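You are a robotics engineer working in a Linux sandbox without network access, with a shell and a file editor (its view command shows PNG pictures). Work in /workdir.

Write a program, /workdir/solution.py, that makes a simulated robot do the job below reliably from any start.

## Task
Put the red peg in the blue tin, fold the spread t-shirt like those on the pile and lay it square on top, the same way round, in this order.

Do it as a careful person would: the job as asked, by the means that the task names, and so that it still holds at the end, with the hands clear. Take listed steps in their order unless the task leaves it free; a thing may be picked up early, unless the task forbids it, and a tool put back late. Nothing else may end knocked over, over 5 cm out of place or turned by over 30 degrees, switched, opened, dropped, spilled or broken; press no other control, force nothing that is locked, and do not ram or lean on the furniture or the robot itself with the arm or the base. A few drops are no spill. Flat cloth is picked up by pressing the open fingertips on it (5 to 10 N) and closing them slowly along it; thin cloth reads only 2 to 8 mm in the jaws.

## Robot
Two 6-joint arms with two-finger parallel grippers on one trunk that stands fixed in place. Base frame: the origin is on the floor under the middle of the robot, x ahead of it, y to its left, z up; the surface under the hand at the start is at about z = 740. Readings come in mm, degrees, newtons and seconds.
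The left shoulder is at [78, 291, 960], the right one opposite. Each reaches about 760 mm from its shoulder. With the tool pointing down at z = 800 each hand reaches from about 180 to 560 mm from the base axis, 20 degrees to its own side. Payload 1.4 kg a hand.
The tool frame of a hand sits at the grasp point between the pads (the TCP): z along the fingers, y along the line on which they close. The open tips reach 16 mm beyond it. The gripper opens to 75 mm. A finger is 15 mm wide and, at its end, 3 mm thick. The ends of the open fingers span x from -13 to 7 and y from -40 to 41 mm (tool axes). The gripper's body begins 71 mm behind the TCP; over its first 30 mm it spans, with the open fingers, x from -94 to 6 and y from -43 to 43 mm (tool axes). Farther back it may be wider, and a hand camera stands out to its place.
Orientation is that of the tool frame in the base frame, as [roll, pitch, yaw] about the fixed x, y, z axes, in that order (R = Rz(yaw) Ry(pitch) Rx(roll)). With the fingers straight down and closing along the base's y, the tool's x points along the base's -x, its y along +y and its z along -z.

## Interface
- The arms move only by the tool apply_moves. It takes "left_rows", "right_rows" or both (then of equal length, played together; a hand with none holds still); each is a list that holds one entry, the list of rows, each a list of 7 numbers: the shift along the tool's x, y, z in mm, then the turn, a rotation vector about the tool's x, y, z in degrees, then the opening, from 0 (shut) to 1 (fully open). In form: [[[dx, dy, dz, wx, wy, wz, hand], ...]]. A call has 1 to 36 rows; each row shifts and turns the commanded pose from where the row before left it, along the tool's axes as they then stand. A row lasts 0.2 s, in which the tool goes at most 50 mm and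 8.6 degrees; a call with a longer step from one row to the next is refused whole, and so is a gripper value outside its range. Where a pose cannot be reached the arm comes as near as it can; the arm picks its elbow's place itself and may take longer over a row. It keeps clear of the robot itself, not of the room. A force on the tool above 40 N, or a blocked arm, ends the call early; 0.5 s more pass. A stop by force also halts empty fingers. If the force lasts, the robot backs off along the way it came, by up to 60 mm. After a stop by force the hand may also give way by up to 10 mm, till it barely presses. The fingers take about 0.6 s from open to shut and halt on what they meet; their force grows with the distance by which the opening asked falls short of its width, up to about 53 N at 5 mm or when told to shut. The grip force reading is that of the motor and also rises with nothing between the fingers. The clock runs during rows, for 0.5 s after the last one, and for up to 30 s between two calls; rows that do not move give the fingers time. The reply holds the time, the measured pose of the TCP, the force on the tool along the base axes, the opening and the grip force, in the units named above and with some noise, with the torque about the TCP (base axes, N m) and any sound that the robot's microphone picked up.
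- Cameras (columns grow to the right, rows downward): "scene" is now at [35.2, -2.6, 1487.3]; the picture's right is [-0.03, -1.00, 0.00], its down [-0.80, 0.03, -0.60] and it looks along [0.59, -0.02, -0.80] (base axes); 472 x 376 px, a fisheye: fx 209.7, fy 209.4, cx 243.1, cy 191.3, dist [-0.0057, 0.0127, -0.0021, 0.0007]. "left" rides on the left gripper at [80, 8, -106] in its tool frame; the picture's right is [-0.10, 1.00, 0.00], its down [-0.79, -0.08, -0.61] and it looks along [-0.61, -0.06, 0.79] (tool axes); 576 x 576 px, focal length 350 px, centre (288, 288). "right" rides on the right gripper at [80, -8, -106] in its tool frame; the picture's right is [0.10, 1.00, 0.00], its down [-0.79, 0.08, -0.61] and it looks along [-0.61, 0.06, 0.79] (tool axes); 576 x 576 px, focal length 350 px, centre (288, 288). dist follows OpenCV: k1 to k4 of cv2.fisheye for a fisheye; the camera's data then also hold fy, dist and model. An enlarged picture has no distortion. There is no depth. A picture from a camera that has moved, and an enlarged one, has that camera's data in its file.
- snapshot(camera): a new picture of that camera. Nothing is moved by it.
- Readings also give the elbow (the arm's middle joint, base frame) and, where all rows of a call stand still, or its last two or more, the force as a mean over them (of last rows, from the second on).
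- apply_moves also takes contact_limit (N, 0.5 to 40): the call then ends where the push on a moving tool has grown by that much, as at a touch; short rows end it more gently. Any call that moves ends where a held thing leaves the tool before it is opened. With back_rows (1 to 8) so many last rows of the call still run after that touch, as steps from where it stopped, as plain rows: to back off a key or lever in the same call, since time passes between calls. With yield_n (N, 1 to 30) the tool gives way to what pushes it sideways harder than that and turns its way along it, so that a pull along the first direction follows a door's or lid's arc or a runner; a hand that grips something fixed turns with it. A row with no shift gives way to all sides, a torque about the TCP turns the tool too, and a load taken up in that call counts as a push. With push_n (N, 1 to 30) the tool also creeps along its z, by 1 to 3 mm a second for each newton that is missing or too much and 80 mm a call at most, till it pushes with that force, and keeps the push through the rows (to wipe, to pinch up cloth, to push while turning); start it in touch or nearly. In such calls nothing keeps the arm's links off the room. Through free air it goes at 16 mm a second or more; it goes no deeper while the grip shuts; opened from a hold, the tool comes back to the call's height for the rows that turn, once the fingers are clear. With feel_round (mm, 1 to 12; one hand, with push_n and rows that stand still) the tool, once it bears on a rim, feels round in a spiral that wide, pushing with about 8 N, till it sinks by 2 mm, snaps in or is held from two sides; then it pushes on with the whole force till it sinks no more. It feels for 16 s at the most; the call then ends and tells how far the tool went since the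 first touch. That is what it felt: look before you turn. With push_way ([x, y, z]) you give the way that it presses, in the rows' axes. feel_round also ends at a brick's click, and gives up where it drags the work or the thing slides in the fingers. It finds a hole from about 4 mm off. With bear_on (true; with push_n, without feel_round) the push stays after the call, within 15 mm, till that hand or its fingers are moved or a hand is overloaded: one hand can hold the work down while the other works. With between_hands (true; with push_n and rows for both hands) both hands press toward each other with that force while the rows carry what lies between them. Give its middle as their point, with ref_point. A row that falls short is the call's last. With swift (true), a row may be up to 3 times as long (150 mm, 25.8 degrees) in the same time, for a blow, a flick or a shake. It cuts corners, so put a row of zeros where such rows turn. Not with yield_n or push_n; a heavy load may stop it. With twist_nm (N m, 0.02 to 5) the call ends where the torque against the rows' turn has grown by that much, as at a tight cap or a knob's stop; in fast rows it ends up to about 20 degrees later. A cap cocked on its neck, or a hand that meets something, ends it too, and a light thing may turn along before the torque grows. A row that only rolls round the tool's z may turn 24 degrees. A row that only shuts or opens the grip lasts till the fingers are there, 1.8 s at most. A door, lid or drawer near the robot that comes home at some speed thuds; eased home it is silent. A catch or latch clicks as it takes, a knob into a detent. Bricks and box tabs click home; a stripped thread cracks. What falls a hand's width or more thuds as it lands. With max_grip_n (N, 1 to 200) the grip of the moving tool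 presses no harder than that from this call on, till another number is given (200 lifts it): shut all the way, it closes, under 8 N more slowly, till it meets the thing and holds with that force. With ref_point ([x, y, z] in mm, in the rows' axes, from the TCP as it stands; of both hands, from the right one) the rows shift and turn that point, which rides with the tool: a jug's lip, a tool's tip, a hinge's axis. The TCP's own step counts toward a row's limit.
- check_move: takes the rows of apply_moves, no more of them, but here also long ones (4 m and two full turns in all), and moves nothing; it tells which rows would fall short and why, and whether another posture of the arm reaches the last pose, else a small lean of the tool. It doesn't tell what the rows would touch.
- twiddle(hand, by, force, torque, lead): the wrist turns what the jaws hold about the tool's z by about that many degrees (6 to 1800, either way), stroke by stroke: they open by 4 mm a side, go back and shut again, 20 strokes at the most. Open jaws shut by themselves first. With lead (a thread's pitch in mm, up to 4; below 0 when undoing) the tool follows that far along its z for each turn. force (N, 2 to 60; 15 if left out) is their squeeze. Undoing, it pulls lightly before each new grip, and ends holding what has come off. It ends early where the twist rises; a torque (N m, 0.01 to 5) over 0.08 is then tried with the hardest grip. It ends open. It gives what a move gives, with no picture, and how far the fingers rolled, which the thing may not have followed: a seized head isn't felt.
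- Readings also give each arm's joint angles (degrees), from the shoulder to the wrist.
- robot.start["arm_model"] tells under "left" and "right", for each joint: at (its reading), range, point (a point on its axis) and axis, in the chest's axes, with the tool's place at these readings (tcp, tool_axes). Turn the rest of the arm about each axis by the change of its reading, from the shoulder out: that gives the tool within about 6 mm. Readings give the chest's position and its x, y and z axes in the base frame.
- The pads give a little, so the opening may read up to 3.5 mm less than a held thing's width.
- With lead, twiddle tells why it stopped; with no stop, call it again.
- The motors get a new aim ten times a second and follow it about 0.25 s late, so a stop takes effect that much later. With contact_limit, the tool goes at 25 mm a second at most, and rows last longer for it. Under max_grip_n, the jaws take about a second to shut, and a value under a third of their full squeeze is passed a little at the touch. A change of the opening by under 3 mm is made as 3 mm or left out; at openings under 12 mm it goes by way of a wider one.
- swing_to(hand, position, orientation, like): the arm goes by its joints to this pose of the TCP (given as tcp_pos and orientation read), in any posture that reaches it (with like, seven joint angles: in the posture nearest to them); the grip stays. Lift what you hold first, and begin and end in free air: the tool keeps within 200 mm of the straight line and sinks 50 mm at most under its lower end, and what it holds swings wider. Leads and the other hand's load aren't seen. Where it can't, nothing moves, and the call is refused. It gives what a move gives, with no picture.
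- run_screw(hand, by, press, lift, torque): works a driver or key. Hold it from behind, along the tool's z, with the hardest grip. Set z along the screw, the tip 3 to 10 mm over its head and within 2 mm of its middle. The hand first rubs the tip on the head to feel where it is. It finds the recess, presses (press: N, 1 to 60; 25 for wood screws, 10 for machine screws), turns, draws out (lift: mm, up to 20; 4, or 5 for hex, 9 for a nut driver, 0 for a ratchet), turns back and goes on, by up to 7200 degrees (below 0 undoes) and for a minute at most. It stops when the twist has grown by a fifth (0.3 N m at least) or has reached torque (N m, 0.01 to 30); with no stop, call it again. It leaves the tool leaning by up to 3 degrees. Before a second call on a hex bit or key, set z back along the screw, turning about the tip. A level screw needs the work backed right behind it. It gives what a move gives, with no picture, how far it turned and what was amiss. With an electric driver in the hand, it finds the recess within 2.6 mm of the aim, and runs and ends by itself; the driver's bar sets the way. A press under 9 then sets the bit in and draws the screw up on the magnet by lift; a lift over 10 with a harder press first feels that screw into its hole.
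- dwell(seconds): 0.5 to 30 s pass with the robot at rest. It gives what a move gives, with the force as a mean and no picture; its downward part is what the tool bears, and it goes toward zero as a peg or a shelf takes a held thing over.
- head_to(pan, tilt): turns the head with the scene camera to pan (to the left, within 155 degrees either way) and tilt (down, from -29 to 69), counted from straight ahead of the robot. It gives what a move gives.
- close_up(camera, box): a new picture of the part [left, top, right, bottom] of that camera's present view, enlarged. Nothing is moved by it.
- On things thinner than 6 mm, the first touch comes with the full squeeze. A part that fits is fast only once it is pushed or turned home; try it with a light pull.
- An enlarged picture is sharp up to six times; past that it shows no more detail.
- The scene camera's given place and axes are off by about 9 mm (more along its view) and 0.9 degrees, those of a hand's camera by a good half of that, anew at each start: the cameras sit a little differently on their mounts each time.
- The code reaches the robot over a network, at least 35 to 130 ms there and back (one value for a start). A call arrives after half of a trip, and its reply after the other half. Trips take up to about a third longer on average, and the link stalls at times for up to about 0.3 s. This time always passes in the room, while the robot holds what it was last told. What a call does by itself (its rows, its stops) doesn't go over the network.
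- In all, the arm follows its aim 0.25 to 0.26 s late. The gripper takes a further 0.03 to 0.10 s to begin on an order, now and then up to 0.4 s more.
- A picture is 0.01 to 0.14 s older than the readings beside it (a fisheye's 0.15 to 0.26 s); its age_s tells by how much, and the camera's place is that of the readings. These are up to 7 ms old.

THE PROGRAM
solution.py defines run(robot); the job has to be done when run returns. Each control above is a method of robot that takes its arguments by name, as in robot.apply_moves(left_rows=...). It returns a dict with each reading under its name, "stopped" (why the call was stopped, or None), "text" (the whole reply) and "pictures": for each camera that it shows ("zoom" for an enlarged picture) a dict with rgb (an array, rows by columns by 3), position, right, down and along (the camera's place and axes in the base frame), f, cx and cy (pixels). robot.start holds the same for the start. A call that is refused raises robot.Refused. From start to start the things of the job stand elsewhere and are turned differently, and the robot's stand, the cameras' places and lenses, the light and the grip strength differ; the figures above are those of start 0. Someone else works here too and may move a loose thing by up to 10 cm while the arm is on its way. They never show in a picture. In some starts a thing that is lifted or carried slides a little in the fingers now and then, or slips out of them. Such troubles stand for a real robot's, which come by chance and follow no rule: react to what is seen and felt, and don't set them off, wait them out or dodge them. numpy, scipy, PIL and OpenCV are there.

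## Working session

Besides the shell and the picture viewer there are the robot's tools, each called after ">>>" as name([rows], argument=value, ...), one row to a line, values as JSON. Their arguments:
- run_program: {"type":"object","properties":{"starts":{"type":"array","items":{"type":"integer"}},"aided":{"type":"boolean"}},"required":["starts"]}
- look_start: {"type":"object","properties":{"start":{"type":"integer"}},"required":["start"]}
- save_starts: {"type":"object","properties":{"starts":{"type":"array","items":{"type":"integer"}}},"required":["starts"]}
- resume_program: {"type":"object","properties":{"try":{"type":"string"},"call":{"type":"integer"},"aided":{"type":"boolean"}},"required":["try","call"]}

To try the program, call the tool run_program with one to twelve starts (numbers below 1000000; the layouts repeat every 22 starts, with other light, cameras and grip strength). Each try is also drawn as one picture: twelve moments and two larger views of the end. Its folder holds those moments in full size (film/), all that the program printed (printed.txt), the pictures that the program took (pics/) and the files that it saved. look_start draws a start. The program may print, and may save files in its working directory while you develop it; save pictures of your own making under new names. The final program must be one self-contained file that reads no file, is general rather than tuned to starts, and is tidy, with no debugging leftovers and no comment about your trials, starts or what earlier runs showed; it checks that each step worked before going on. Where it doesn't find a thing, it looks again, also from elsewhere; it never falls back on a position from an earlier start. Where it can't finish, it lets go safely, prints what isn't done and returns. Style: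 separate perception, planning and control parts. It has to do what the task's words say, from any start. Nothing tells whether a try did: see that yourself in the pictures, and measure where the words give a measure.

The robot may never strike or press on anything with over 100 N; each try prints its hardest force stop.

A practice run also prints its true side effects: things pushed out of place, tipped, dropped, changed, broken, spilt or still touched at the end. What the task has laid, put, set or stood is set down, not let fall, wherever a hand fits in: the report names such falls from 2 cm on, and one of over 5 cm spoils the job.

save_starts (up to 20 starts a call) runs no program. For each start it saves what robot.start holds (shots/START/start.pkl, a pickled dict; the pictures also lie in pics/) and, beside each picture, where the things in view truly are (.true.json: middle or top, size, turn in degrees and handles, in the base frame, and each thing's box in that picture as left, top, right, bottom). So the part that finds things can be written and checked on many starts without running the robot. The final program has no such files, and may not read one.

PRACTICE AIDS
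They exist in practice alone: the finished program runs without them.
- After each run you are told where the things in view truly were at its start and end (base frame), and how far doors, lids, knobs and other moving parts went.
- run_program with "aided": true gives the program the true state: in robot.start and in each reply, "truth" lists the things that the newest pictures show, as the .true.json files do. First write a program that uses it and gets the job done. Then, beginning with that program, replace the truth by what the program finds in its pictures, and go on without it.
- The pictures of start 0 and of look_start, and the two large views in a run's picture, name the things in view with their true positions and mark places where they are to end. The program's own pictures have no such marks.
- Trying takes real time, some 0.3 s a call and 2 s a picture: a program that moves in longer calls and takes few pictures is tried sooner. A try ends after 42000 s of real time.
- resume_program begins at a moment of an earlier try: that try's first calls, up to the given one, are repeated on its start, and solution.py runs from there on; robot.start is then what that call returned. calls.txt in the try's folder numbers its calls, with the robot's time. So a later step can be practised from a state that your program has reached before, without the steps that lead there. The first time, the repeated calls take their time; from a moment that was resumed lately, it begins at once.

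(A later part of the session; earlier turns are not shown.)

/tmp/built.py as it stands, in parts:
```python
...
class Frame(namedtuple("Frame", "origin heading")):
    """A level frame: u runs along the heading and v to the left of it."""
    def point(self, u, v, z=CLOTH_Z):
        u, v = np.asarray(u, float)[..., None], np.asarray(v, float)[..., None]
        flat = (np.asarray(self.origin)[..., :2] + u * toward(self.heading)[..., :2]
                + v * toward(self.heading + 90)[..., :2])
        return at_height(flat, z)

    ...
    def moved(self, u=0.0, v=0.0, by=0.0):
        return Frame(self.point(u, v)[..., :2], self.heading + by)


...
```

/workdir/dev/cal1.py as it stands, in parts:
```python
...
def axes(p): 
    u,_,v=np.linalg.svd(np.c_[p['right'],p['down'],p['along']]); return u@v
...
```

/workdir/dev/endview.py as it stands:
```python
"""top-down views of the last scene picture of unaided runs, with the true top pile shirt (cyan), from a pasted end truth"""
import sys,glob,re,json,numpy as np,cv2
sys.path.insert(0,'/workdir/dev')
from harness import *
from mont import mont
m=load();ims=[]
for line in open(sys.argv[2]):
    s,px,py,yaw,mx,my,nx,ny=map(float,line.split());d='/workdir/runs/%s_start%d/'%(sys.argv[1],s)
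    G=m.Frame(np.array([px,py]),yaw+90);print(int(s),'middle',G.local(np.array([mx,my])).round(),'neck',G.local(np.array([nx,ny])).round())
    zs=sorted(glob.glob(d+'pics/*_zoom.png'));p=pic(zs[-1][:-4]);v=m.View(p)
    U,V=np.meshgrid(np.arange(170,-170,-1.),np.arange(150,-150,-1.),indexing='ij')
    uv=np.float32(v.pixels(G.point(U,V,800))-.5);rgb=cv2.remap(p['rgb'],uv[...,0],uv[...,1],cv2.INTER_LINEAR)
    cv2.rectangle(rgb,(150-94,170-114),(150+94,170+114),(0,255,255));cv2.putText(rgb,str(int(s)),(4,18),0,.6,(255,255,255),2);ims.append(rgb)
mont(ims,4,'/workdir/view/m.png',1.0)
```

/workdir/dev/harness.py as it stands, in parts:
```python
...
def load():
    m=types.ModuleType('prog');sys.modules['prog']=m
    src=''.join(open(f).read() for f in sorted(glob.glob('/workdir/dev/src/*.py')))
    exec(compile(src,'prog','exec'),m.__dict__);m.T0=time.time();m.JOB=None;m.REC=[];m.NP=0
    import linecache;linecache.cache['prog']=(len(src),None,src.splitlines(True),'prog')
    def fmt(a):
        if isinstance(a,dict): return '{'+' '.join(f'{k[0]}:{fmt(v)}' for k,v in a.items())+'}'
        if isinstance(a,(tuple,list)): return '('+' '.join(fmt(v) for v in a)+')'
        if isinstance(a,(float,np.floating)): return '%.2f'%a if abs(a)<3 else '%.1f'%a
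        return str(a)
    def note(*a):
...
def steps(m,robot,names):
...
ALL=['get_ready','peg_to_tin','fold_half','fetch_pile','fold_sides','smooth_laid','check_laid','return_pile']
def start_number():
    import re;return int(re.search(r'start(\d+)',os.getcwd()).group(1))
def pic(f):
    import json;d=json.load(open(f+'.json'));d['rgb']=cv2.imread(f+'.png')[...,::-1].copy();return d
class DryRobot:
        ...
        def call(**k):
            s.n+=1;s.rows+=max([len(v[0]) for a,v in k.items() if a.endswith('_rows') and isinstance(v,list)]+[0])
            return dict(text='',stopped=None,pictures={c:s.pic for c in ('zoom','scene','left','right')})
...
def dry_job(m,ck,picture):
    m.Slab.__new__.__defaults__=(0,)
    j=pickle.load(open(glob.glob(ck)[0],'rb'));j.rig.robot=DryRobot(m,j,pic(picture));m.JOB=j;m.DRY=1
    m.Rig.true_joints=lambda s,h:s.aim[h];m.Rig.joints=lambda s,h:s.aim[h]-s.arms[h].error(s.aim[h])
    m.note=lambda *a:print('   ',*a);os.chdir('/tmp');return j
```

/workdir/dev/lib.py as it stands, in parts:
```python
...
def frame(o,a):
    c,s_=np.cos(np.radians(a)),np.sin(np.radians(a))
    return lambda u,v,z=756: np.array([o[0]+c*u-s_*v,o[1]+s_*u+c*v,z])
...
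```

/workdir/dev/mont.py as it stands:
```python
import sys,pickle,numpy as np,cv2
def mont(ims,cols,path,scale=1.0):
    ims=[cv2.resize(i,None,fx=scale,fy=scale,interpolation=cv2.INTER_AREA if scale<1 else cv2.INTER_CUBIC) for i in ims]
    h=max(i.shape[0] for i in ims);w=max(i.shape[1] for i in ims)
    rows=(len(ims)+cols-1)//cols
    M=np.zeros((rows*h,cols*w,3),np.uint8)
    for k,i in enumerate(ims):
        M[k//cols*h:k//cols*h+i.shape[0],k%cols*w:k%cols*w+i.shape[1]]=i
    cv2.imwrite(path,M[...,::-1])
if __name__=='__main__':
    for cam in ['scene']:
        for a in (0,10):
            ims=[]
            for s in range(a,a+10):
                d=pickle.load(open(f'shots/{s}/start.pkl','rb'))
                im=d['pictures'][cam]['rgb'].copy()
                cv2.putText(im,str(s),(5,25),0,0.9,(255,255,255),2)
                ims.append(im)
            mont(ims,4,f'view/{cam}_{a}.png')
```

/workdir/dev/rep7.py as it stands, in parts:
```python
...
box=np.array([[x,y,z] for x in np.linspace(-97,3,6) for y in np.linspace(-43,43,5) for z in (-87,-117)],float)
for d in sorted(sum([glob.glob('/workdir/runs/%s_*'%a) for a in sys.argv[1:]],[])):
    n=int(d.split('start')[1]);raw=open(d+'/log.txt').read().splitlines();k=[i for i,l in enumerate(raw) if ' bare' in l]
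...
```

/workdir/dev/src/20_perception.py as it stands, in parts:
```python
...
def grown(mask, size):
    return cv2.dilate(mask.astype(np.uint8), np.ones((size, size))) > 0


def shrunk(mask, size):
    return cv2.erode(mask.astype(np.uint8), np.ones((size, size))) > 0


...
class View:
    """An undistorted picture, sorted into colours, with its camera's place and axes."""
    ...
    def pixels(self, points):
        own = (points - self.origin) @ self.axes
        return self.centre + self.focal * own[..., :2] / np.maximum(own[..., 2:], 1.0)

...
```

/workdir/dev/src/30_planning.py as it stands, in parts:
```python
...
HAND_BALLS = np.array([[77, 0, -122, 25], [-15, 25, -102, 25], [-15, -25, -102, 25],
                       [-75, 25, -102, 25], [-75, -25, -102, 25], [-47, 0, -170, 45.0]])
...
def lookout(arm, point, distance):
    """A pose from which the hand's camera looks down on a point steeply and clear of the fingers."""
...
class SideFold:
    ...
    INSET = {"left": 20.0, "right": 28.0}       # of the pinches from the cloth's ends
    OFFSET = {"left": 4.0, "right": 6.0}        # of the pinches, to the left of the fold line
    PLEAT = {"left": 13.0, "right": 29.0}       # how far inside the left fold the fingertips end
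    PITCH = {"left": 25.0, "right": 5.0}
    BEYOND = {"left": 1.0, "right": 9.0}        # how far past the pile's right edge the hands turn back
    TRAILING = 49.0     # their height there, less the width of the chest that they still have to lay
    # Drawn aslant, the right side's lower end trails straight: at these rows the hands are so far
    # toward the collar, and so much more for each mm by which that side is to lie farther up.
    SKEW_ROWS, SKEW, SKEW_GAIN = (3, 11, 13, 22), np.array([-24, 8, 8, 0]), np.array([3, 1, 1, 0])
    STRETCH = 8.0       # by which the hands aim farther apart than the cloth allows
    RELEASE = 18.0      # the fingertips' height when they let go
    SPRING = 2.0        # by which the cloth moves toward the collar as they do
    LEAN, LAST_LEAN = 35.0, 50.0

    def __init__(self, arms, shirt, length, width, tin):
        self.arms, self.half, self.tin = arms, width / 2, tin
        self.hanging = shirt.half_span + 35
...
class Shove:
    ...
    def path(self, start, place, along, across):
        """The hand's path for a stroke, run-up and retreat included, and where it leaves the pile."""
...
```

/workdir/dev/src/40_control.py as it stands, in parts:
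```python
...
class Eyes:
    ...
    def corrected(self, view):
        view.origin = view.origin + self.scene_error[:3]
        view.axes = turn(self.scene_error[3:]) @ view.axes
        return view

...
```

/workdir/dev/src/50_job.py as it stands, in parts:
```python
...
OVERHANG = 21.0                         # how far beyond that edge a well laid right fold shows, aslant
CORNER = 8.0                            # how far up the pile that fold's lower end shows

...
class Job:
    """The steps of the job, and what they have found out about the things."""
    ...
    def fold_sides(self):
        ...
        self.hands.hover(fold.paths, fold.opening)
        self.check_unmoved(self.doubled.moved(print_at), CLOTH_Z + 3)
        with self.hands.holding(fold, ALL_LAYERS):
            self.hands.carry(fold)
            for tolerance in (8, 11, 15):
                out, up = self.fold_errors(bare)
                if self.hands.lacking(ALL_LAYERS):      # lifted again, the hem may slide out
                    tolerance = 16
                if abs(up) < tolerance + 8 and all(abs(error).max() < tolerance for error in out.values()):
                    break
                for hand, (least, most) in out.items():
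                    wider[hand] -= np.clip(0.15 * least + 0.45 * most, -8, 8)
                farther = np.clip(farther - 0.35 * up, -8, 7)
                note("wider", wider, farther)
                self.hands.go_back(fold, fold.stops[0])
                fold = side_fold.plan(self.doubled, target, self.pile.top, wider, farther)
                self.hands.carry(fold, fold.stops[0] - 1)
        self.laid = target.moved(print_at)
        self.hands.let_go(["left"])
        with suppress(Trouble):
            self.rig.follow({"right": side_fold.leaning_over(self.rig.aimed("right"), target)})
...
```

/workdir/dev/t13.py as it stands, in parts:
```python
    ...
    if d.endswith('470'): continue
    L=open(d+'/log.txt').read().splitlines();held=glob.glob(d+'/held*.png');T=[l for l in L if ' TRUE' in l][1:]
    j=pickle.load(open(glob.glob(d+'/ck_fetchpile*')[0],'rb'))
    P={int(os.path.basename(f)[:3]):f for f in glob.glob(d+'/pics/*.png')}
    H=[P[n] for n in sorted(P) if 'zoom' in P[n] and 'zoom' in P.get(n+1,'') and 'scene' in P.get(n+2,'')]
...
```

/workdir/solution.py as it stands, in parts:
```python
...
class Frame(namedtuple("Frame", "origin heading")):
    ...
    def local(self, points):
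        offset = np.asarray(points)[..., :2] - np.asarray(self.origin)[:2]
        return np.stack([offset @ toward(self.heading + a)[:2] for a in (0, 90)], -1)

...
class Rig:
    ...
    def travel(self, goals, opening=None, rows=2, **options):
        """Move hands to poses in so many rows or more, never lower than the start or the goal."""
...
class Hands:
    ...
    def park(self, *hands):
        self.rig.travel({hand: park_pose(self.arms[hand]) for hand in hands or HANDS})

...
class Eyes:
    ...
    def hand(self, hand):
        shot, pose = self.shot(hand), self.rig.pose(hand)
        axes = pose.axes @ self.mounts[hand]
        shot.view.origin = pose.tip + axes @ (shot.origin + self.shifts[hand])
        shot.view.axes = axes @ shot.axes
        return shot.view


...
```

>>> run_program(starts=[572,573,574,575,576,577,578,579,580,581,582,583])

```text
start 572: the program ran to its end; ended at 378 s after 222 calls; force stops 0; side effects: none; picture: runs/043_start572/film.png
truly, at the start (base frame, mm): red peg middle [444.0, 122.0, 748.0], turned 6.0 degrees; blue tin inside top [420.0, 232.0, 744.0], turned -24.0 degrees; yellow t-shirt middle [501.0, -139.0, 742.0], its own corners (two of the hem, then the upper outer ends) [[253.0, 2.0, 742.0], [288.0, -329.0, 742.0], [642.0, -378.0, 743.0], [589.0, 124.0, 743.0]], the middle of its top edge [703.0, -118.0, 742.0], 100% lying open; blue tin middle [420.0, 232.0, 763.0], turned -114.0 degrees; folded yellow t-shirt middle [411.0, -518.0, 771.0], turned -94.0 degrees; folded yellow t-shirt middle [421.0, -530.0, 750.0], turned -96.0 degrees
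truly, at the end (base frame, mm): red peg middle [422.0, 229.0, 752.0], turned -9.0 degrees; blue tin inside top [420.0, 232.0, 744.0], turned -24.0 degrees; yellow t-shirt middle [396.0, -517.0, 792.0], its own corners (two of the hem, then the upper outer ends) [[498.0, -476.0, 783.0], [474.0, -524.0, 783.0], [407.0, -470.0, 783.0], [418.0, -557.0, 792.0]], the middle of its top edge [515.0, -524.0, 783.0], 29% lying open; blue tin middle [420.0, 232.0, 763.0], turned -114.0 degrees; folded yellow t-shirt middle [410.0, -517.0, 771.0], turned -94.0 degrees; folded yellow t-shirt middle [421.0, -523.0, 750.0], turned -95.0 degrees

start 573: the program ran to its end; ended at 385 s after 233 calls; force stops 0; side effects: none; picture: runs/043_start573/film.png
truly, at the start (base frame, mm): red peg middle [498.0, 79.0, 748.0], turned -12.0 degrees; blue tin inside top [555.0, 174.0, 744.0], turned -8.0 degrees; yellow t-shirt middle [501.0, -189.0, 742.0], its own corners (two of the hem, then the upper outer ends) [[253.0, -48.0, 742.0], [288.0, -379.0, 742.0], [642.0, -428.0, 743.0], [589.0, 74.0, 743.0]], the middle of its top edge [703.0, -168.0, 742.0], 100% lying open; blue tin middle [555.0, 174.0, 763.0], turned -98.0 degrees
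truly, at the end (base frame, mm): red peg middle [553.0, 175.0, 752.0], turned -19.0 degrees; blue tin inside top [555.0, 174.0, 744.0], turned -8.0 degrees; yellow t-shirt middle [462.0, -563.0, 792.0], its own corners (two of the hem, then the upper outer ends) [[545.0, -499.0, 783.0], [521.0, -529.0, 783.0], [458.0, -501.0, 783.0], [499.0, -593.0, 797.0]], the middle of its top edge [577.0, -532.0, 783.0], 29% lying open; folded yellow t-shirt middle [473.0, -560.0, 771.0], turned -73.0 degrees; blue tin middle [555.0, 174.0, 763.0], turned -98.0 degrees; folded yellow t-shirt middle [485.0, -558.0, 750.0], turned -75.0 degrees; medium clay pot middle [360.0, 710.0, 1141.0], turned 0.0 degrees

start 574: the program ran to its end; ended at 365 s after 212 calls; force stops 0; side effects: none; picture: runs/043_start574/film.png
truly, at the start (base frame, mm): red peg middle [343.0, 83.0, 748.0], turned -46.0 degrees; yellow t-shirt middle [501.0, -139.0, 742.0], its own corners (two of the hem, then the upper outer ends) [[253.0, 2.0, 742.0], [288.0, -329.0, 742.0], [642.0, -378.0, 743.0], [589.0, 124.0, 743.0]], the middle of its top edge [703.0, -118.0, 742.0], 100% lying open; blue tin middle [581.0, 235.0, 763.0], turned -71.0 degrees
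truly, at the end (base frame, mm): red peg middle [580.0, 233.0, 752.0], turned -5.0 degrees; blue tin inside top [581.0, 235.0, 744.0], turned 19.0 degrees; yellow t-shirt middle [447.0, -499.0, 792.0], its own corners (two of the hem, then the upper outer ends) [[561.0, -501.0, 783.0], [519.0, -517.0, 783.0], [450.0, -452.0, 783.0], [446.0, -530.0, 791.0]], the middle of its top edge [556.0, -540.0, 786.0], 29% lying open; folded yellow t-shirt middle [455.0, -503.0, 771.0], turned -107.0 degrees; folded yellow t-shirt middle [463.0, -508.0, 750.0], turned -109.0 degrees; blue tin middle [581.0, 235.0, 763.0], turned -71.0 degrees

start 575: the program ran to its end; ended at 394 s after 230 calls; force stops 0; side effects: none; picture: runs/043_start575/film.png
truly, at the start (base frame, mm): red peg middle [303.0, 119.0, 748.0], turned -51.0 degrees; blue tin inside top [471.0, 271.0, 744.0], turned 35.0 degrees; yellow t-shirt middle [451.0, -139.0, 742.0], its own corners (two of the hem, then the upper outer ends) [[203.0, 2.0, 742.0], [238.0, -329.0, 742.0], [592.0, -378.0, 743.0], [539.0, 124.0, 743.0]], the middle of its top edge [653.0, -118.0, 742.0], 100% lying open; blue tin middle [471.0, 271.0, 763.0], turned -55.0 degrees
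truly, at the end (base frame, mm): red peg middle [473.0, 272.0, 752.0], turned -6.0 degrees; blue tin inside top [471.0, 271.0, 744.0], turned 35.0 degrees; yellow t-shirt middle [312.0, -514.0, 792.0], its own corners (two of the hem, then the upper outer ends) [[419.0, -484.0, 783.0], [389.0, -514.0, 783.0], [295.0, -483.0, 783.0], [338.0, -552.0, 791.0]], the middle of its top edge [431.0, -519.0, 788.0], 29% lying open; folded yellow t-shirt middle [332.0, -512.0, 771.0], turned -91.0 degrees; folded yellow t-shirt middle [342.0, -518.0, 750.0], turned -92.0 degrees; blue tin middle [471.0, 271.0, 763.0], turned -55.0 degrees

start 576: the program ran to its end; ended at 405 s after 230 calls; force stops 0; side effects: none; picture: runs/043_start576/film.png
truly, at the start (base frame, mm): red peg middle [450.0, 71.0, 748.0], turned -23.0 degrees; blue tin inside top [514.0, 177.0, 744.0], turned -10.0 degrees; yellow t-shirt middle [551.0, -189.0, 742.0], its own corners (two of the hem, then the upper outer ends) [[303.0, -48.0, 742.0], [338.0, -379.0, 742.0], [692.0, -428.0, 743.0], [639.0, 74.0, 743.0]], the middle of its top edge [753.0, -168.0, 742.0], 100% lying open; blue tin middle [514.0, 177.0, 763.0], turned -100.0 degrees
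truly, at the end (base frame, mm): red peg middle [510.0, 179.0, 752.0], turned -15.0 degrees; blue tin inside top [514.0, 177.0, 744.0], turned -10.0 degrees; yellow t-shirt middle [459.0, -554.0, 792.0], its own corners (two of the hem, then the upper outer ends) [[564.0, -526.0, 783.0], [526.0, -552.0, 783.0], [490.0, -500.0, 783.0], [474.0, -597.0, 792.0]], the middle of its top edge [578.0, -564.0, 783.0], 29% lying open; blue tin middle [514.0, 177.0, 763.0], turned -100.0 degrees; folded yellow t-shirt middle [472.0, -552.0, 771.0], turned -98.0 degrees; folded yellow t-shirt middle [481.0, -564.0, 750.0], turned -100.0 degrees; medium clay pot middle [410.0, 710.0, 1141.0], turned 0.0 degrees

start 577: the program ran to its end; ended at 370 s after 222 calls; force stops 0; side effects: none; picture: runs/043_start577/film.png
truly, at the start (base frame, mm): red peg middle [451.0, 90.0, 748.0], turned -19.0 degrees; yellow t-shirt middle [501.0, -189.0, 742.0], its own corners (two of the hem, then the upper outer ends) [[253.0, -48.0, 742.0], [288.0, -379.0, 742.0], [642.0, -428.0, 743.0], [589.0, 74.0, 743.0]], the middle of its top edge [703.0, -168.0, 742.0], 100% lying open; blue tin middle [450.0, 221.0, 763.0], turned -65.0 degrees
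truly, at the end (base frame, mm): red peg middle [447.0, 222.0, 752.0], turned -12.0 degrees; blue tin inside top [450.0, 221.0, 744.0], turned 25.0 degrees; yellow t-shirt middle [450.0, -558.0, 791.0], its own corners (two of the hem, then the upper outer ends) [[559.0, -540.0, 783.0], [517.0, -572.0, 783.0], [465.0, -513.0, 783.0], [467.0, -595.0, 791.0]], the middle of its top edge [565.0, -586.0, 785.0], 30% lying open; blue tin middle [450.0, 221.0, 763.0], turned -65.0 degrees; folded yellow t-shirt middle [461.0, -555.0, 771.0], turned -104.0 degrees; folded yellow t-shirt middle [469.0, -563.0, 750.0], turned -105.0 degrees; medium clay pot middle [360.0, 710.0, 1141.0], turned 0.0 degrees

start 578: the program ran to its end; ended at 343 s after 198 calls; force stops 0; side effects: none; picture: runs/043_start578/film.png
truly, at the start (base frame, mm): red peg middle [404.0, 158.0, 748.0], turned 6.0 degrees; blue tin inside top [362.0, 278.0, 744.0], turned -30.0 degrees; yellow t-shirt middle [501.0, -89.0, 742.0], its own corners (two of the hem, then the upper outer ends) [[253.0, 52.0, 742.0], [288.0, -279.0, 742.0], [642.0, -328.0, 743.0], [589.0, 174.0, 743.0]], the middle of its top edge [703.0, -68.0, 742.0], 100% lying open; blue tin middle [362.0, 278.0, 763.0], turned -120.0 degrees; folded yellow t-shirt middle [397.0, -425.0, 771.0], turned -98.0 degrees; folded yellow t-shirt middle [406.0, -441.0, 750.0], turned -100.0 degrees
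truly, at the end (base frame, mm): red peg middle [365.0, 277.0, 752.0], turned -5.0 degrees; blue tin inside top [362.0, 278.0, 744.0], turned -30.0 degrees; yellow t-shirt middle [387.0, -422.0, 792.0], its own corners (two of the hem, then the upper outer ends) [[465.0, -391.0, 786.0], [464.0, -444.0, 783.0], [403.0, -386.0, 783.0], [411.0, -450.0, 791.0]], the middle of its top edge [501.0, -436.0, 783.0], 30% lying open; blue tin middle [362.0, 278.0, 763.0], turned -120.0 degrees; folded yellow t-shirt middle [401.0, -423.0, 771.0], turned -98.0 degrees; folded yellow t-shirt middle [411.0, -434.0, 750.0], turned -99.0 degrees

start 579: the program ran to its end; ended at 354 s after 212 calls; force stops 0; side effects: none; picture: runs/043_start579/film.png
truly, at the start (base frame, mm): red peg middle [321.0, 37.0, 748.0], turned -10.0 degrees; blue tin inside top [350.0, 261.0, 744.0], turned 33.0 degrees; yellow t-shirt middle [451.0, -139.0, 742.0], its own corners (two of the hem, then the upper outer ends) [[203.0, 2.0, 742.0], [238.0, -329.0, 742.0], [592.0, -378.0, 743.0], [539.0, 124.0, 743.0]], the middle of its top edge [653.0, -118.0, 742.0], 100% lying open; blue tin middle [350.0, 261.0, 763.0], turned -57.0 degrees; folded yellow t-shirt middle [375.0, -516.0, 771.0], turned -100.0 degrees; folded yellow t-shirt middle [383.0, -530.0, 750.0], turned -102.0 degrees
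truly, at the end (base frame, mm): red peg middle [347.0, 261.0, 752.0], turned -6.0 degrees; blue tin inside top [350.0, 261.0, 744.0], turned 33.0 degrees; yellow t-shirt middle [363.0, -519.0, 792.0], its own corners (two of the hem, then the upper outer ends) [[485.0, -486.0, 783.0], [431.0, -529.0, 783.0], [377.0, -462.0, 783.0], [381.0, -557.0, 794.0]], the middle of its top edge [473.0, -549.0, 786.0], 28% lying open; blue tin middle [350.0, 261.0, 763.0], turned -57.0 degrees; folded yellow t-shirt middle [376.0, -516.0, 771.0], turned -102.0 degrees; folded yellow t-shirt middle [385.0, -526.0, 750.0], turned -103.0 degrees

start 580: the program ran to its end; ended at 425 s after 239 calls; force stops 0; side effects: none; picture: runs/043_start580/film.png
truly, at the start (base frame, mm): red peg middle [457.0, 43.0, 748.0], turned -9.0 degrees; blue tin inside top [542.0, 226.0, 744.0], turned -21.0 degrees; yellow t-shirt middle [551.0, -189.0, 742.0], its own corners (two of the hem, then the upper outer ends) [[303.0, -48.0, 742.0], [338.0, -379.0, 742.0], [692.0, -428.0, 743.0], [639.0, 74.0, 743.0]], the middle of its top edge [753.0, -168.0, 742.0], 100% lying open; blue tin middle [542.0, 226.0, 763.0], turned -111.0 degrees
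truly, at the end (base frame, mm): red peg middle [537.0, 224.0, 752.0], turned -6.0 degrees; blue tin inside top [542.0, 226.0, 744.0], turned -21.0 degrees; yellow t-shirt middle [461.0, -541.0, 792.0], its own corners (two of the hem, then the upper outer ends) [[567.0, -549.0, 783.0], [527.0, -565.0, 783.0], [488.0, -495.0, 783.0], [472.0, -587.0, 792.0]], the middle of its top edge [570.0, -586.0, 783.0], 30% lying open; blue tin middle [542.0, 226.0, 763.0], turned -111.0 degrees; folded yellow t-shirt middle [474.0, -542.0, 771.0], turned -113.0 degrees; folded yellow t-shirt middle [480.0, -546.0, 750.0], turned -115.0 degrees; medium clay pot middle [410.0, 710.0, 1141.0], turned 0.0 degrees

start 581: the program ran to its end; ended at 369 s after 214 calls; force stops 0; side effects: none; picture: runs/043_start581/film.png
truly, at the start (base frame, mm): red peg middle [550.0, 253.0, 748.0], turned 13.0 degrees; blue tin inside top [340.0, 268.0, 744.0], turned -1.0 degrees; yellow t-shirt middle [501.0, -39.0, 742.0], its own corners (two of the hem, then the upper outer ends) [[253.0, 102.0, 742.0], [288.0, -229.0, 742.0], [642.0, -278.0, 743.0], [589.0, 224.0, 743.0]], the middle of its top edge [703.0, -18.0, 742.0], 100% lying open; blue tin middle [340.0, 268.0, 763.0], turned -91.0 degrees; folded yellow t-shirt middle [407.0, -396.0, 771.0], turned -77.0 degrees; folded yellow t-shirt middle [420.0, -395.0, 750.0], turned -80.0 degrees
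truly, at the end (base frame, mm): red peg middle [344.0, 267.0, 752.0], turned -5.0 degrees; blue tin inside top [340.0, 268.0, 744.0], turned -1.0 degrees; yellow t-shirt middle [396.0, -400.0, 792.0], its own corners (two of the hem, then the upper outer ends) [[494.0, -313.0, 783.0], [451.0, -362.0, 783.0], [373.0, -346.0, 783.0], [430.0, -428.0, 792.0]], the middle of its top edge [511.0, -369.0, 785.0], 29% lying open; blue tin middle [340.0, 268.0, 763.0], turned -91.0 degrees; folded yellow t-shirt middle [408.0, -391.0, 771.0], turned -73.0 degrees; folded yellow t-shirt middle [421.0, -388.0, 750.0], turned -75.0 degrees

start 582: the program ran to its end; ended at 380 s after 224 calls; force stops 0; side effects: none; picture: runs/043_start582/film.png
truly, at the start (base frame, mm): red peg middle [503.0, 110.0, 748.0], turned -48.0 degrees; blue tin inside top [481.0, 226.0, 744.0], turned -6.0 degrees; yellow t-shirt middle [551.0, -139.0, 742.0], its own corners (two of the hem, then the upper outer ends) [[303.0, 2.0, 742.0], [338.0, -329.0, 742.0], [692.0, -378.0, 743.0], [639.0, 124.0, 743.0]], the middle of its top edge [753.0, -118.0, 742.0], 100% lying open; blue tin middle [481.0, 226.0, 763.0], turned -96.0 degrees; folded yellow t-shirt middle [472.0, -480.0, 771.0], turned -75.0 degrees; folded yellow t-shirt middle [486.0, -479.0, 750.0], turned -77.0 degrees
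truly, at the end (base frame, mm): red peg middle [484.0, 226.0, 752.0], turned -9.0 degrees; blue tin inside top [481.0, 226.0, 744.0], turned -6.0 degrees; yellow t-shirt middle [470.0, -488.0, 791.0], its own corners (two of the hem, then the upper outer ends) [[562.0, -423.0, 783.0], [532.0, -469.0, 783.0], [451.0, -447.0, 783.0], [512.0, -516.0, 793.0]], the middle of its top edge [585.0, -456.0, 783.0], 30% lying open; blue tin middle [481.0, 226.0, 763.0], turned -96.0 degrees; folded yellow t-shirt middle [484.0, -478.0, 771.0], turned -74.0 degrees; folded yellow t-shirt middle [496.0, -474.0, 750.0], turned -76.0 degrees

start 583: the program ran to its end; ended at 433 s after 252 calls; force stops 0; side effects: none; picture: runs/043_start583/film.png
truly, at the start (base frame, mm): red peg middle [443.0, -4.0, 748.0], turned 4.0 degrees; blue tin inside top [513.0, 126.0, 744.0], turned -59.0 degrees; yellow t-shirt middle [551.0, -239.0, 742.0], its own corners (two of the hem, then the upper outer ends) [[303.0, -98.0, 742.0], [338.0, -429.0, 742.0], [692.0, -478.0, 743.0], [639.0, 24.0, 743.0]], the middle of its top edge [753.0, -218.0, 742.0], 100% lying open; blue tin middle [513.0, 126.0, 763.0], turned -149.0 degrees
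truly, at the end (base frame, mm): red peg middle [509.0, 129.0, 752.0], turned -19.0 degrees; blue tin inside top [513.0, 126.0, 744.0], turned -59.0 degrees; yellow t-shirt middle [454.0, -578.0, 792.0], its own corners (two of the hem, then the upper outer ends) [[559.0, -588.0, 783.0], [522.0, -594.0, 783.0], [480.0, -517.0, 783.0], [476.0, -624.0, 792.0]], the middle of its top edge [561.0, -635.0, 783.0], 29% lying open; medium clay pot middle [410.0, 660.0, 1141.0], turned 0.0 degrees; blue tin middle [513.0, 126.0, 763.0], turned -149.0 degrees; folded yellow t-shirt middle [469.0, -584.0, 771.0], turned -111.0 degrees; folded yellow t-shirt middle [476.0, -589.0, 750.0], turned -113.0 degrees
```

```bash
cd /workdir; cat > /tmp/e43.txt <<'E'
572 410 -517 -94 396 -517 515 -524
573 473 -560 -73 462 -563 577 -532
574 455 -503 -107 447 -499 556 -540
575 332 -512 -91 312 -514 431 -519
576 472 -552 -98 459 -554 578 -564
577 461 -555 -104 450 -558 565 -586
578 401 -423 -98 387 -422 501 -436
579 376 -516 -102 363 -519 473 -549
580 474 -542 -113 461 -541 570 -586
581 408 -391 -73 396 -400 511 -369
582 484 -478 -74 470 -488 585 -456
583 469 -584 -111 454 -578 561 -635
E
python3 dev/endview.py 043 /tmp/e43.txt; for d in runs/043_*; do echo -n "${d: -3} swings $(grep -c swing_to $d/calls.txt) printed[$(cat $d/printed.txt | head -3)]; "; done
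```

```text
572 middle [-14.  -1.] neck [105.   0.]
573 middle [-11.   0.] neck [108.  -4.]
574 middle [-9.  1.] neck [107.  -6.]
575 middle [-20.  -2.] neck [99. -5.]
576 middle [-13.  -4.] neck [107.   3.]
577 middle [-10.  -6.] neck [108.  -5.]
578 middle [-14.  -1.] neck [101.   1.]
579 middle [-12.  -6.] neck [102. -12.]
580 middle [-12.  -4.] neck [106.  -3.]
581 middle [-14.  -5.] neck [105.  -9.]
582 middle [-16.  -6.] neck [103.  -7.]
583 middle [-16.   0.] neck [104. -15.]
572 swings 2 printed[]; 573 swings 2 printed[]; 574 swings 2 printed[]; 575 swings 2 printed[]; 576 swings 2 printed[]; 577 swings 2 printed[]; 578 swings 2 printed[]; 579 swings 2 printed[]; 580 swings 2 printed[]; 581 swings 2 printed[]; 582 swings 2 printed[]; 583 swings 2 printed[]; 
```

View /workdir/view/m.png

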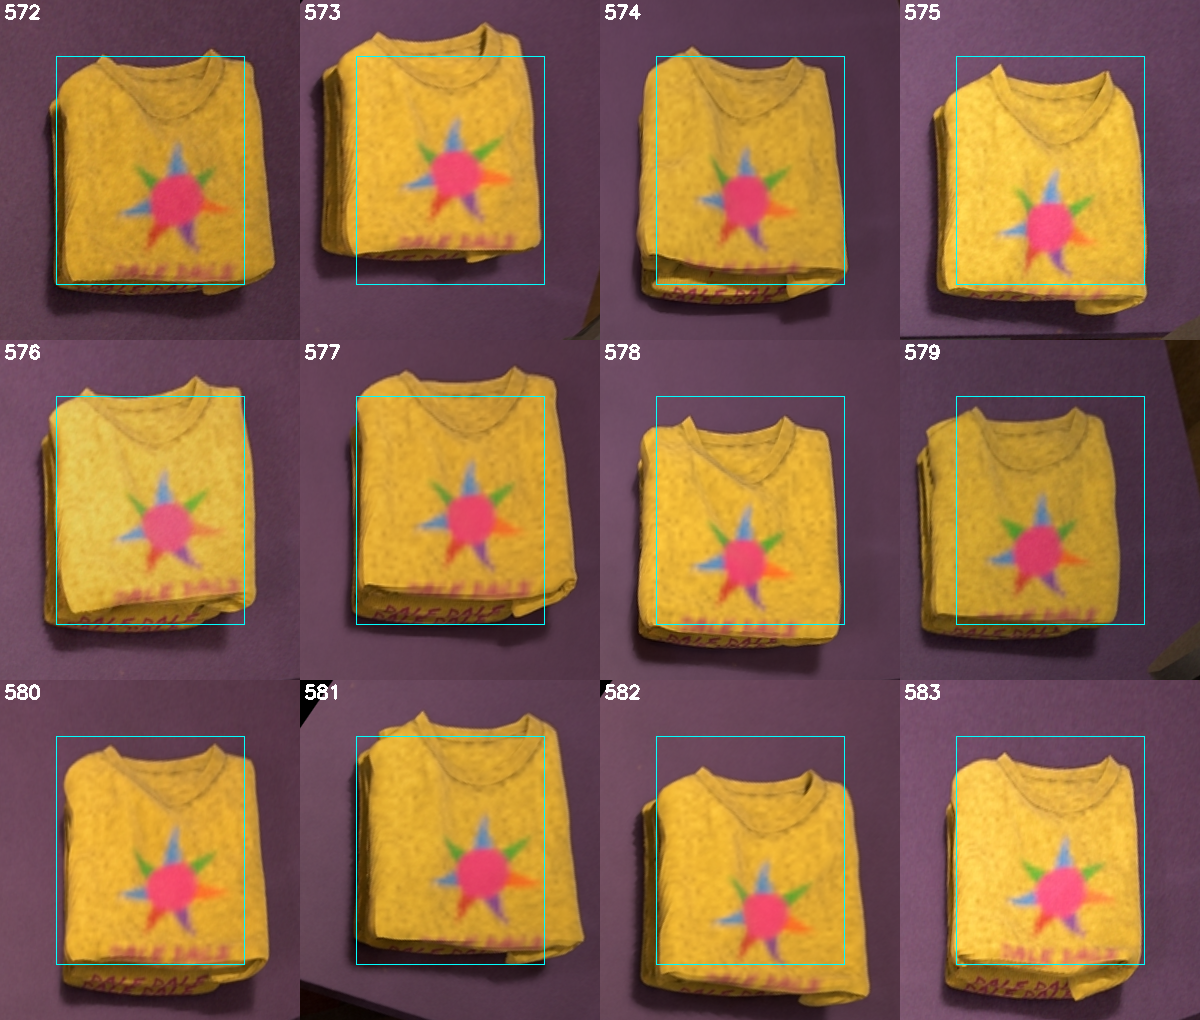

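```bash
cd /workdir; f=$(ls runs/042_start540/pics/*scene*.true.json 2>/dev/null | tail -1); echo $f; ls runs/042_start540/pics | tail -8; python3 - <<E
import json,glob
fs=sorted(glob.glob('runs/042_start540/pics/*.true.json'))
print(len(fs))
if fs:
    for t in json.load(open(fs[-1])):
        if 'shirt' in t['name']: print(t)
else:
    import sys;sys.path.insert(0,'dev')
    from harness import *
    m=load();j=pickle.load(open(glob.glob('runs/042_start540/ck_smooth*')[0],'rb'))
    for t in j.rig.reading['truth']:
        if 'shirt' in t['name']: print(t)
E
```

```text
296_zoom.json
296_zoom.png
304_zoom.json
304_zoom.png
311_zoom.json
311_zoom.png
312_zoom.json
312_zoom.png
0
{'name': 'yellow t-shirt', 'centre': [460.0, -281.0, 793.0], 'corners': [[549.0, -170.0, 786.0], [356.0, -199.0, 796.0], [370.0, -385.0, 799.0], [585.0, -351.0, 789.0]], 'top_z': 814.0, 'own_corners': [[560.0, -236.0, 783.0], [528.0, -270.0, 783.0], [452.0, -232.0, 783.0], [493.0, -307.0, 803.0]], 'lies_open': 0.29, 'neck': [577.0, -271.0, 783.0]}
{'name': 'folded yellow t-shirt', 'centre': [472.0, -282.0, 771.0], 'size': [189.0, 229.0, 21.0], 'yaw': -84.0, 'tilt': 0, 'foot_top_z': [761.0, 782.0]}
```

```bash
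cd /workdir; cat > dev/t15.py <<'E'
"""how far the cloth reaches beyond the pile's lower end, seen on the level of the pile's top"""
import sys,glob,re,os,numpy as np,cv2,pickle
sys.path.insert(0,'/workdir/dev')
from harness import *
from mont import mont
m=load();ims=[]
for d in sorted(glob.glob('runs/%s_*'%sys.argv[1])):
    L=open(d+'/log.txt').read().splitlines();held=glob.glob(d+'/held*.png');W=[l.split()[-1] for l in L if ' wider ' in l]
    j=pickle.load(open(glob.glob(d+'/ck_smoothlaid*')[0],'rb'));F=j.pile.frame.moved(j.pile.length/2)
    T=[t for t in j.rig.reading['truth'] if 'folded' in t['name'] and 'centre' in t and t['centre'][2]>765]
    G=m.Frame(np.array(T[0]['centre'][:2]),T[0]['yaw']+90) if T else F
    P={int(os.path.basename(f)[:3]):f for f in glob.glob(d+'/pics/*.png')}
    H=[P[n] for n in sorted(P) if 'zoom' in P[n] and 'zoom' in P.get(n+1,'') and 'scene' in P.get(n+2,'')][-len(held)-1:];out=[]
    U,V=np.meshgrid(np.arange(-50,-170,-.6),np.arange(30,-130,-.6),indexing='ij')
    for k,f in enumerate(H):
        p=pic(f[:-4]);v=j.eyes.corrected(m.View(p));uv=np.float32(v.pixels(G.point(U,V,784))-.5)
        c=cv2.remap(np.float32(m.grown(m.shrunk(v.cloth,3),3)),uv,None,1)>.5;n,lab=cv2.connectedComponents(np.uint8(c));c=lab==np.argmax(np.bincount(lab[c]))
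        out.append('%.0f'%(-114.5-U[c&(V<-10)].min()))
    im=cv2.remap(p['rgb'],uv,None,1)
    for u,col in ((-114.5,(0,255,255)),(-129.5,(255,255,255))): cv2.line(im,(0,int((-50-u)/.6)),(400,int((-50-u)/.6)),col)
    cv2.putText(im,d[6:8]+'.'+d[-3:]+' '+out[-1],(2,195),0,.5,(255,255,255),1);ims.append(im)
    print(d[6:8],d[-3:],'T' if T else '-','bare',out[0],'lays',*out[1:-2],'end',*out[-2:],W if '042' in d else '')
mont(ims,6,'view/m.png',0.9)
E
python3 dev/t15.py '0[34][692]' | grep -v '^32'
```

```text
36 345 T bare 15 lays 15 15 end 14 14 
36 350 T bare 14 lays 15 15 end 15 15 
36 364 T bare 10 lays 10 end 10 10 
36 378 T bare 5 lays 6 6 end 6 6 
36 408 T bare 12 lays 12 end 12 12 
36 426 T bare 11 lays 10 11 end 13 13 
36 429 T bare 14 lays 15 19 end 19 19 
36 434 T bare 22 lays 22 22 end 22 21 
36 440 T bare 18 lays 18 17 end 18 18 
36 443 T bare 12 lays 12 11 end 12 12 
36 447 T bare 7 lays 7 10 7 end 7 7 
36 461 T bare 21 lays 21 21 end 21 21 
39 510 T bare 11 lays 22 15 15 end 15 15 
39 514 T bare 14 lays 14 22 14 end 14 14 
39 515 T bare 27 lays 28 32 29 end 29 29 
39 516 T bare 20 lays 26 24 26 end 25 26 
39 517 T bare 14 lays 14 14 26 end 27 27 
39 519 T bare 12 lays 18 23 19 end 20 20 
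39 520 T bare 21 lays 21 end 21 22 
39 521 T bare 11 lays 11 11 11 end 11 11 
39 522 T bare 20 lays 26 26 32 end 31 32 
39 523 T bare 18 lays 18 end 18 18 
39 524 - bare 16 lays 15 16 20 end 20 20 
39 525 T bare 21 lays 20 end 20 20 
42 429 T bare 14 lays 13 14 13 end 14 14 ['-7.5', '-4.9']
42 434 T bare 20 lays 20 end 20 20 []
42 470 - bare 13 lays 12 12 12 end 13 13 ['-0.99', '2.21']
42 472 T bare 19 lays 20 20 end 20 20 ['-0.30']
42 492 - bare 15 lays 14 15 15 end 15 15 ['-3.6', '-0.98']
42 494 T bare 19 lays 18 18 end 19 19 ['-2.20', '-3.00']
42 517 T bare 15 lays 15 14 14 end 14 14 ['-5.7', '-0.80', '1.60']
42 522 T bare 21 lays 20 20 27 end 26 27 ['-2.74', '-7.6']
42 533 T bare 15 lays 15 15 end 15 15 ['-4.2']
42 540 T bare 9 lays 10 10 end 10 10 ['-8.7', '-8.6', '-7.8']
42 545 T bare 20 lays 20 20 20 end 20 20 ['-7.4', '-8.4']
42 547 T bare 22 lays 23 22 23 end 22 22 ['-3.6', '-6.6']
```

```bash
cd /workdir; python3 dev/t15.py '0[34][92]' >/dev/null; python3 - <<'E'
import cv2
im=cv2.imread('/workdir/view/m.png');print(im.shape)
E
```

```text
(1080, 1440, 3)
```

View /workdir/view/m.png

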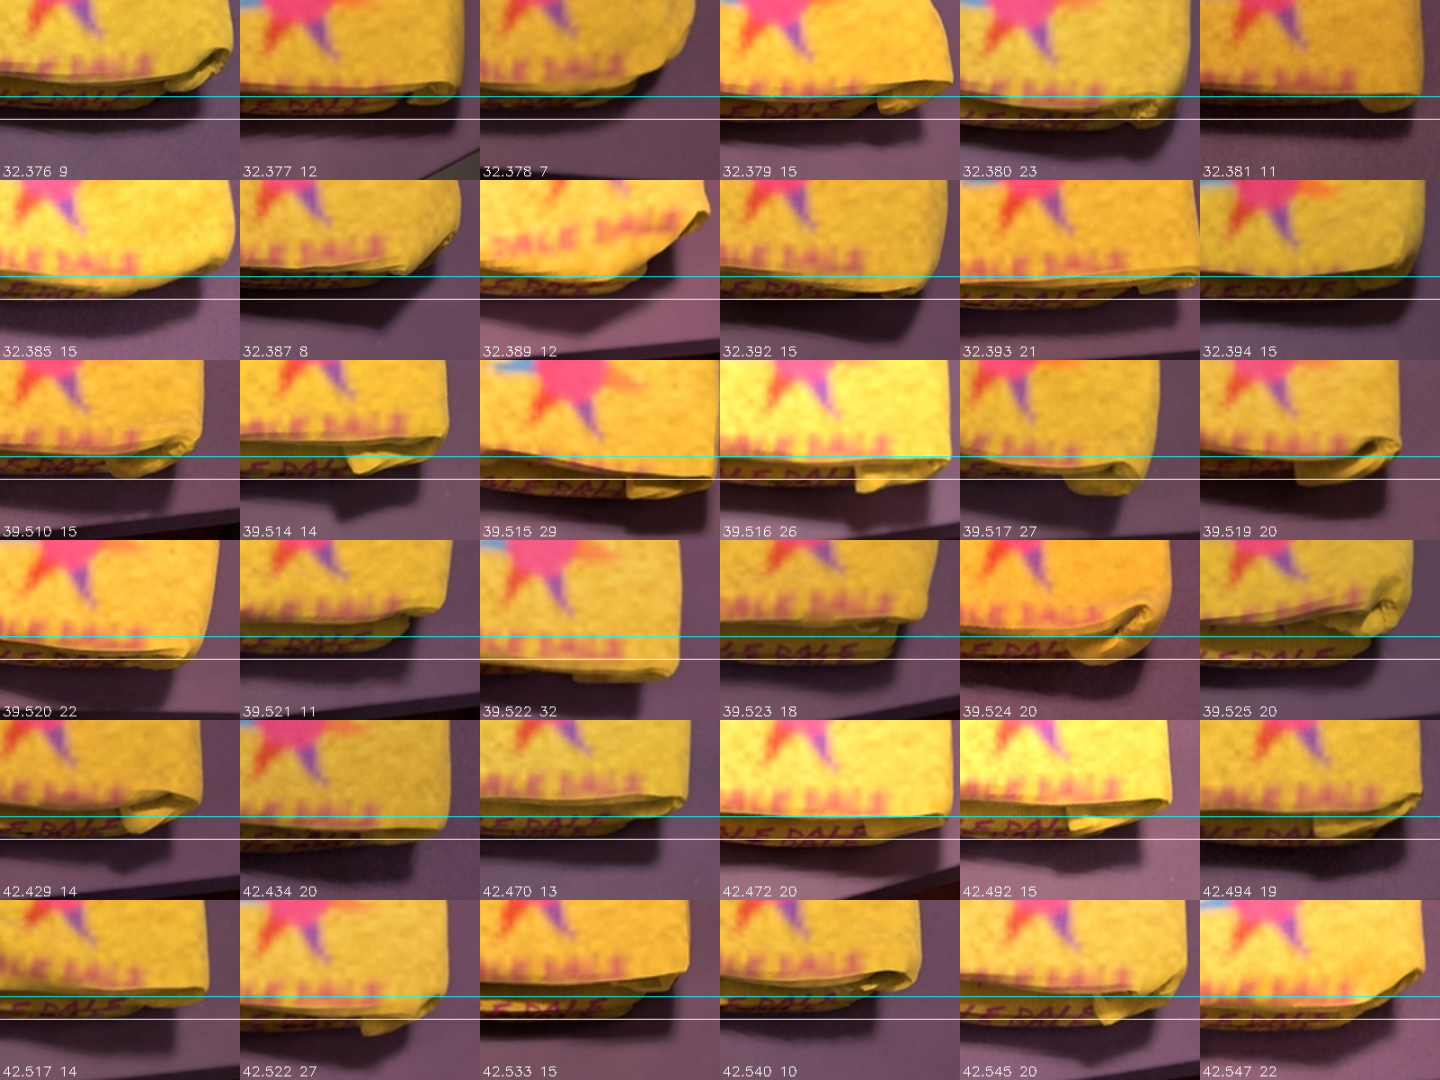

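```bash
cd /workdir; cp -r dev/src dev/old12; python3 - <<'E'
def edit(f,*pairs):
    s=open(f).read()
    for a,b in pairs:
        assert s.count(a)==1,a
        s=s.replace(a,b)
    open(f,'w').write(s)
edit('dev/src/30_planning.py',("np.array([-24, 8, 8, 0])","np.array([-10, 6, 6, 0])"))
edit('dev/src/50_job.py',("0.35 * up, -8, 7)","0.35 * up, -10, 5)"),("CORNER = 8.0 ","CORNER = 11.0"),
("                if abs(up) < tolerance + 8 and all(abs(error).max() < tolerance for error in out.values()):\n",
 "                if abs(up) < max(tolerance, 14) and all(abs(e).max() < tolerance for e in out.values()):\n"))
E
cat > dev/wrapper2.py <<'E'
import sys; sys.path.insert(0,'/workdir/dev')
from harness import *
def run(robot):
    m=load()
    def overhead(job):
        F=job.pile.frame.moved(job.pile.length/2);z=job.pile.top+10;G=getattr(m,'TP',F)
        for k,(u,v) in enumerate(((-112,-40),(100,-20))):
            try: job.rig.travel({'right':m.lookout(job.arms['right'],F.point(u,v,z),270)},75)
            except m.Trouble: continue
            job.rig.call('dwell',seconds=.5);view=job.eyes.hand('right')
            U,V=np.meshgrid(np.arange(u+50,u-50,-.6),np.arange(130,-130,-.6),indexing='ij')
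            im=cv2.remap(m.LAST,np.float32(view.pixels(G.point(U,V,z))-.5),None,1);c=G.local(view.origin)
            for a in range(-150,151,10): cv2.line(im,(0,int((u+50-a)/.6)),(12 if a%50 else 25,int((u+50-a)/.6)),(255,255,255))
            cv2.putText(im,'%d cam %d %d %d'%(start_number(),*c,view.origin[2]-z),(30,162),0,.45,(255,255,255),1);cv2.imwrite('over%d.png'%k,im[...,::-1])
        job.hands.park('right')
    m.Job.overhead=overhead
    if robot is None: return m
    steps(m,robot,ALL[:7]+['overhead'])
E
python3 - <<'E'
import sys;sys.path.insert(0,'/workdir/dev')
from harness import *
import wrapper2,harness,os
m=wrapper2.run(None);wrapper2.start_number=lambda:0
j=dry_job(m,'/workdir/runs/042_start540/ck_checklaid*','/workdir/start0/pics/000_left');j.overhead()
for d in sorted(glob.glob('/workdir/runs/042_*'))[:6]:
    j=pickle.load(open(glob.glob(d+'/ck_checklaid*')[0],'rb'));F=j.pile.frame.moved(j.pile.length/2)
    for u,v in ((-112,-40),(100,-20)):
        p=m.lookout(j.arms['right'],F.point(u,v,792),270);c=p.tip+p.axes@m.HAND_BALLS[0,:3];print(F.local(c).round(),round(c[2]-792),round(p.tip[2]-792),end=' | ')
    print()
E
python3 dev/t2.py | tail -2 | head -1; cp dev/wrapper2.py solution.py
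```

```text
[-143.  -39.] 268 135 | [-21. -23.] 241 134 | 
[-143.  -36.] 268 135 | [-21. -16.] 241 134 | 
[-166.  -47.] 264 136 | [-41. -36.] 230 132 | 
[-140.  -54.] 268 135 | [-16. -54.] 241 134 | 
[-166.  -48.] 264 136 | [-41. -37.] 230 132 | 
[-142.  -51.] 268 135 | [-18. -48.] 241 134 | 
return_pile 124 854
```

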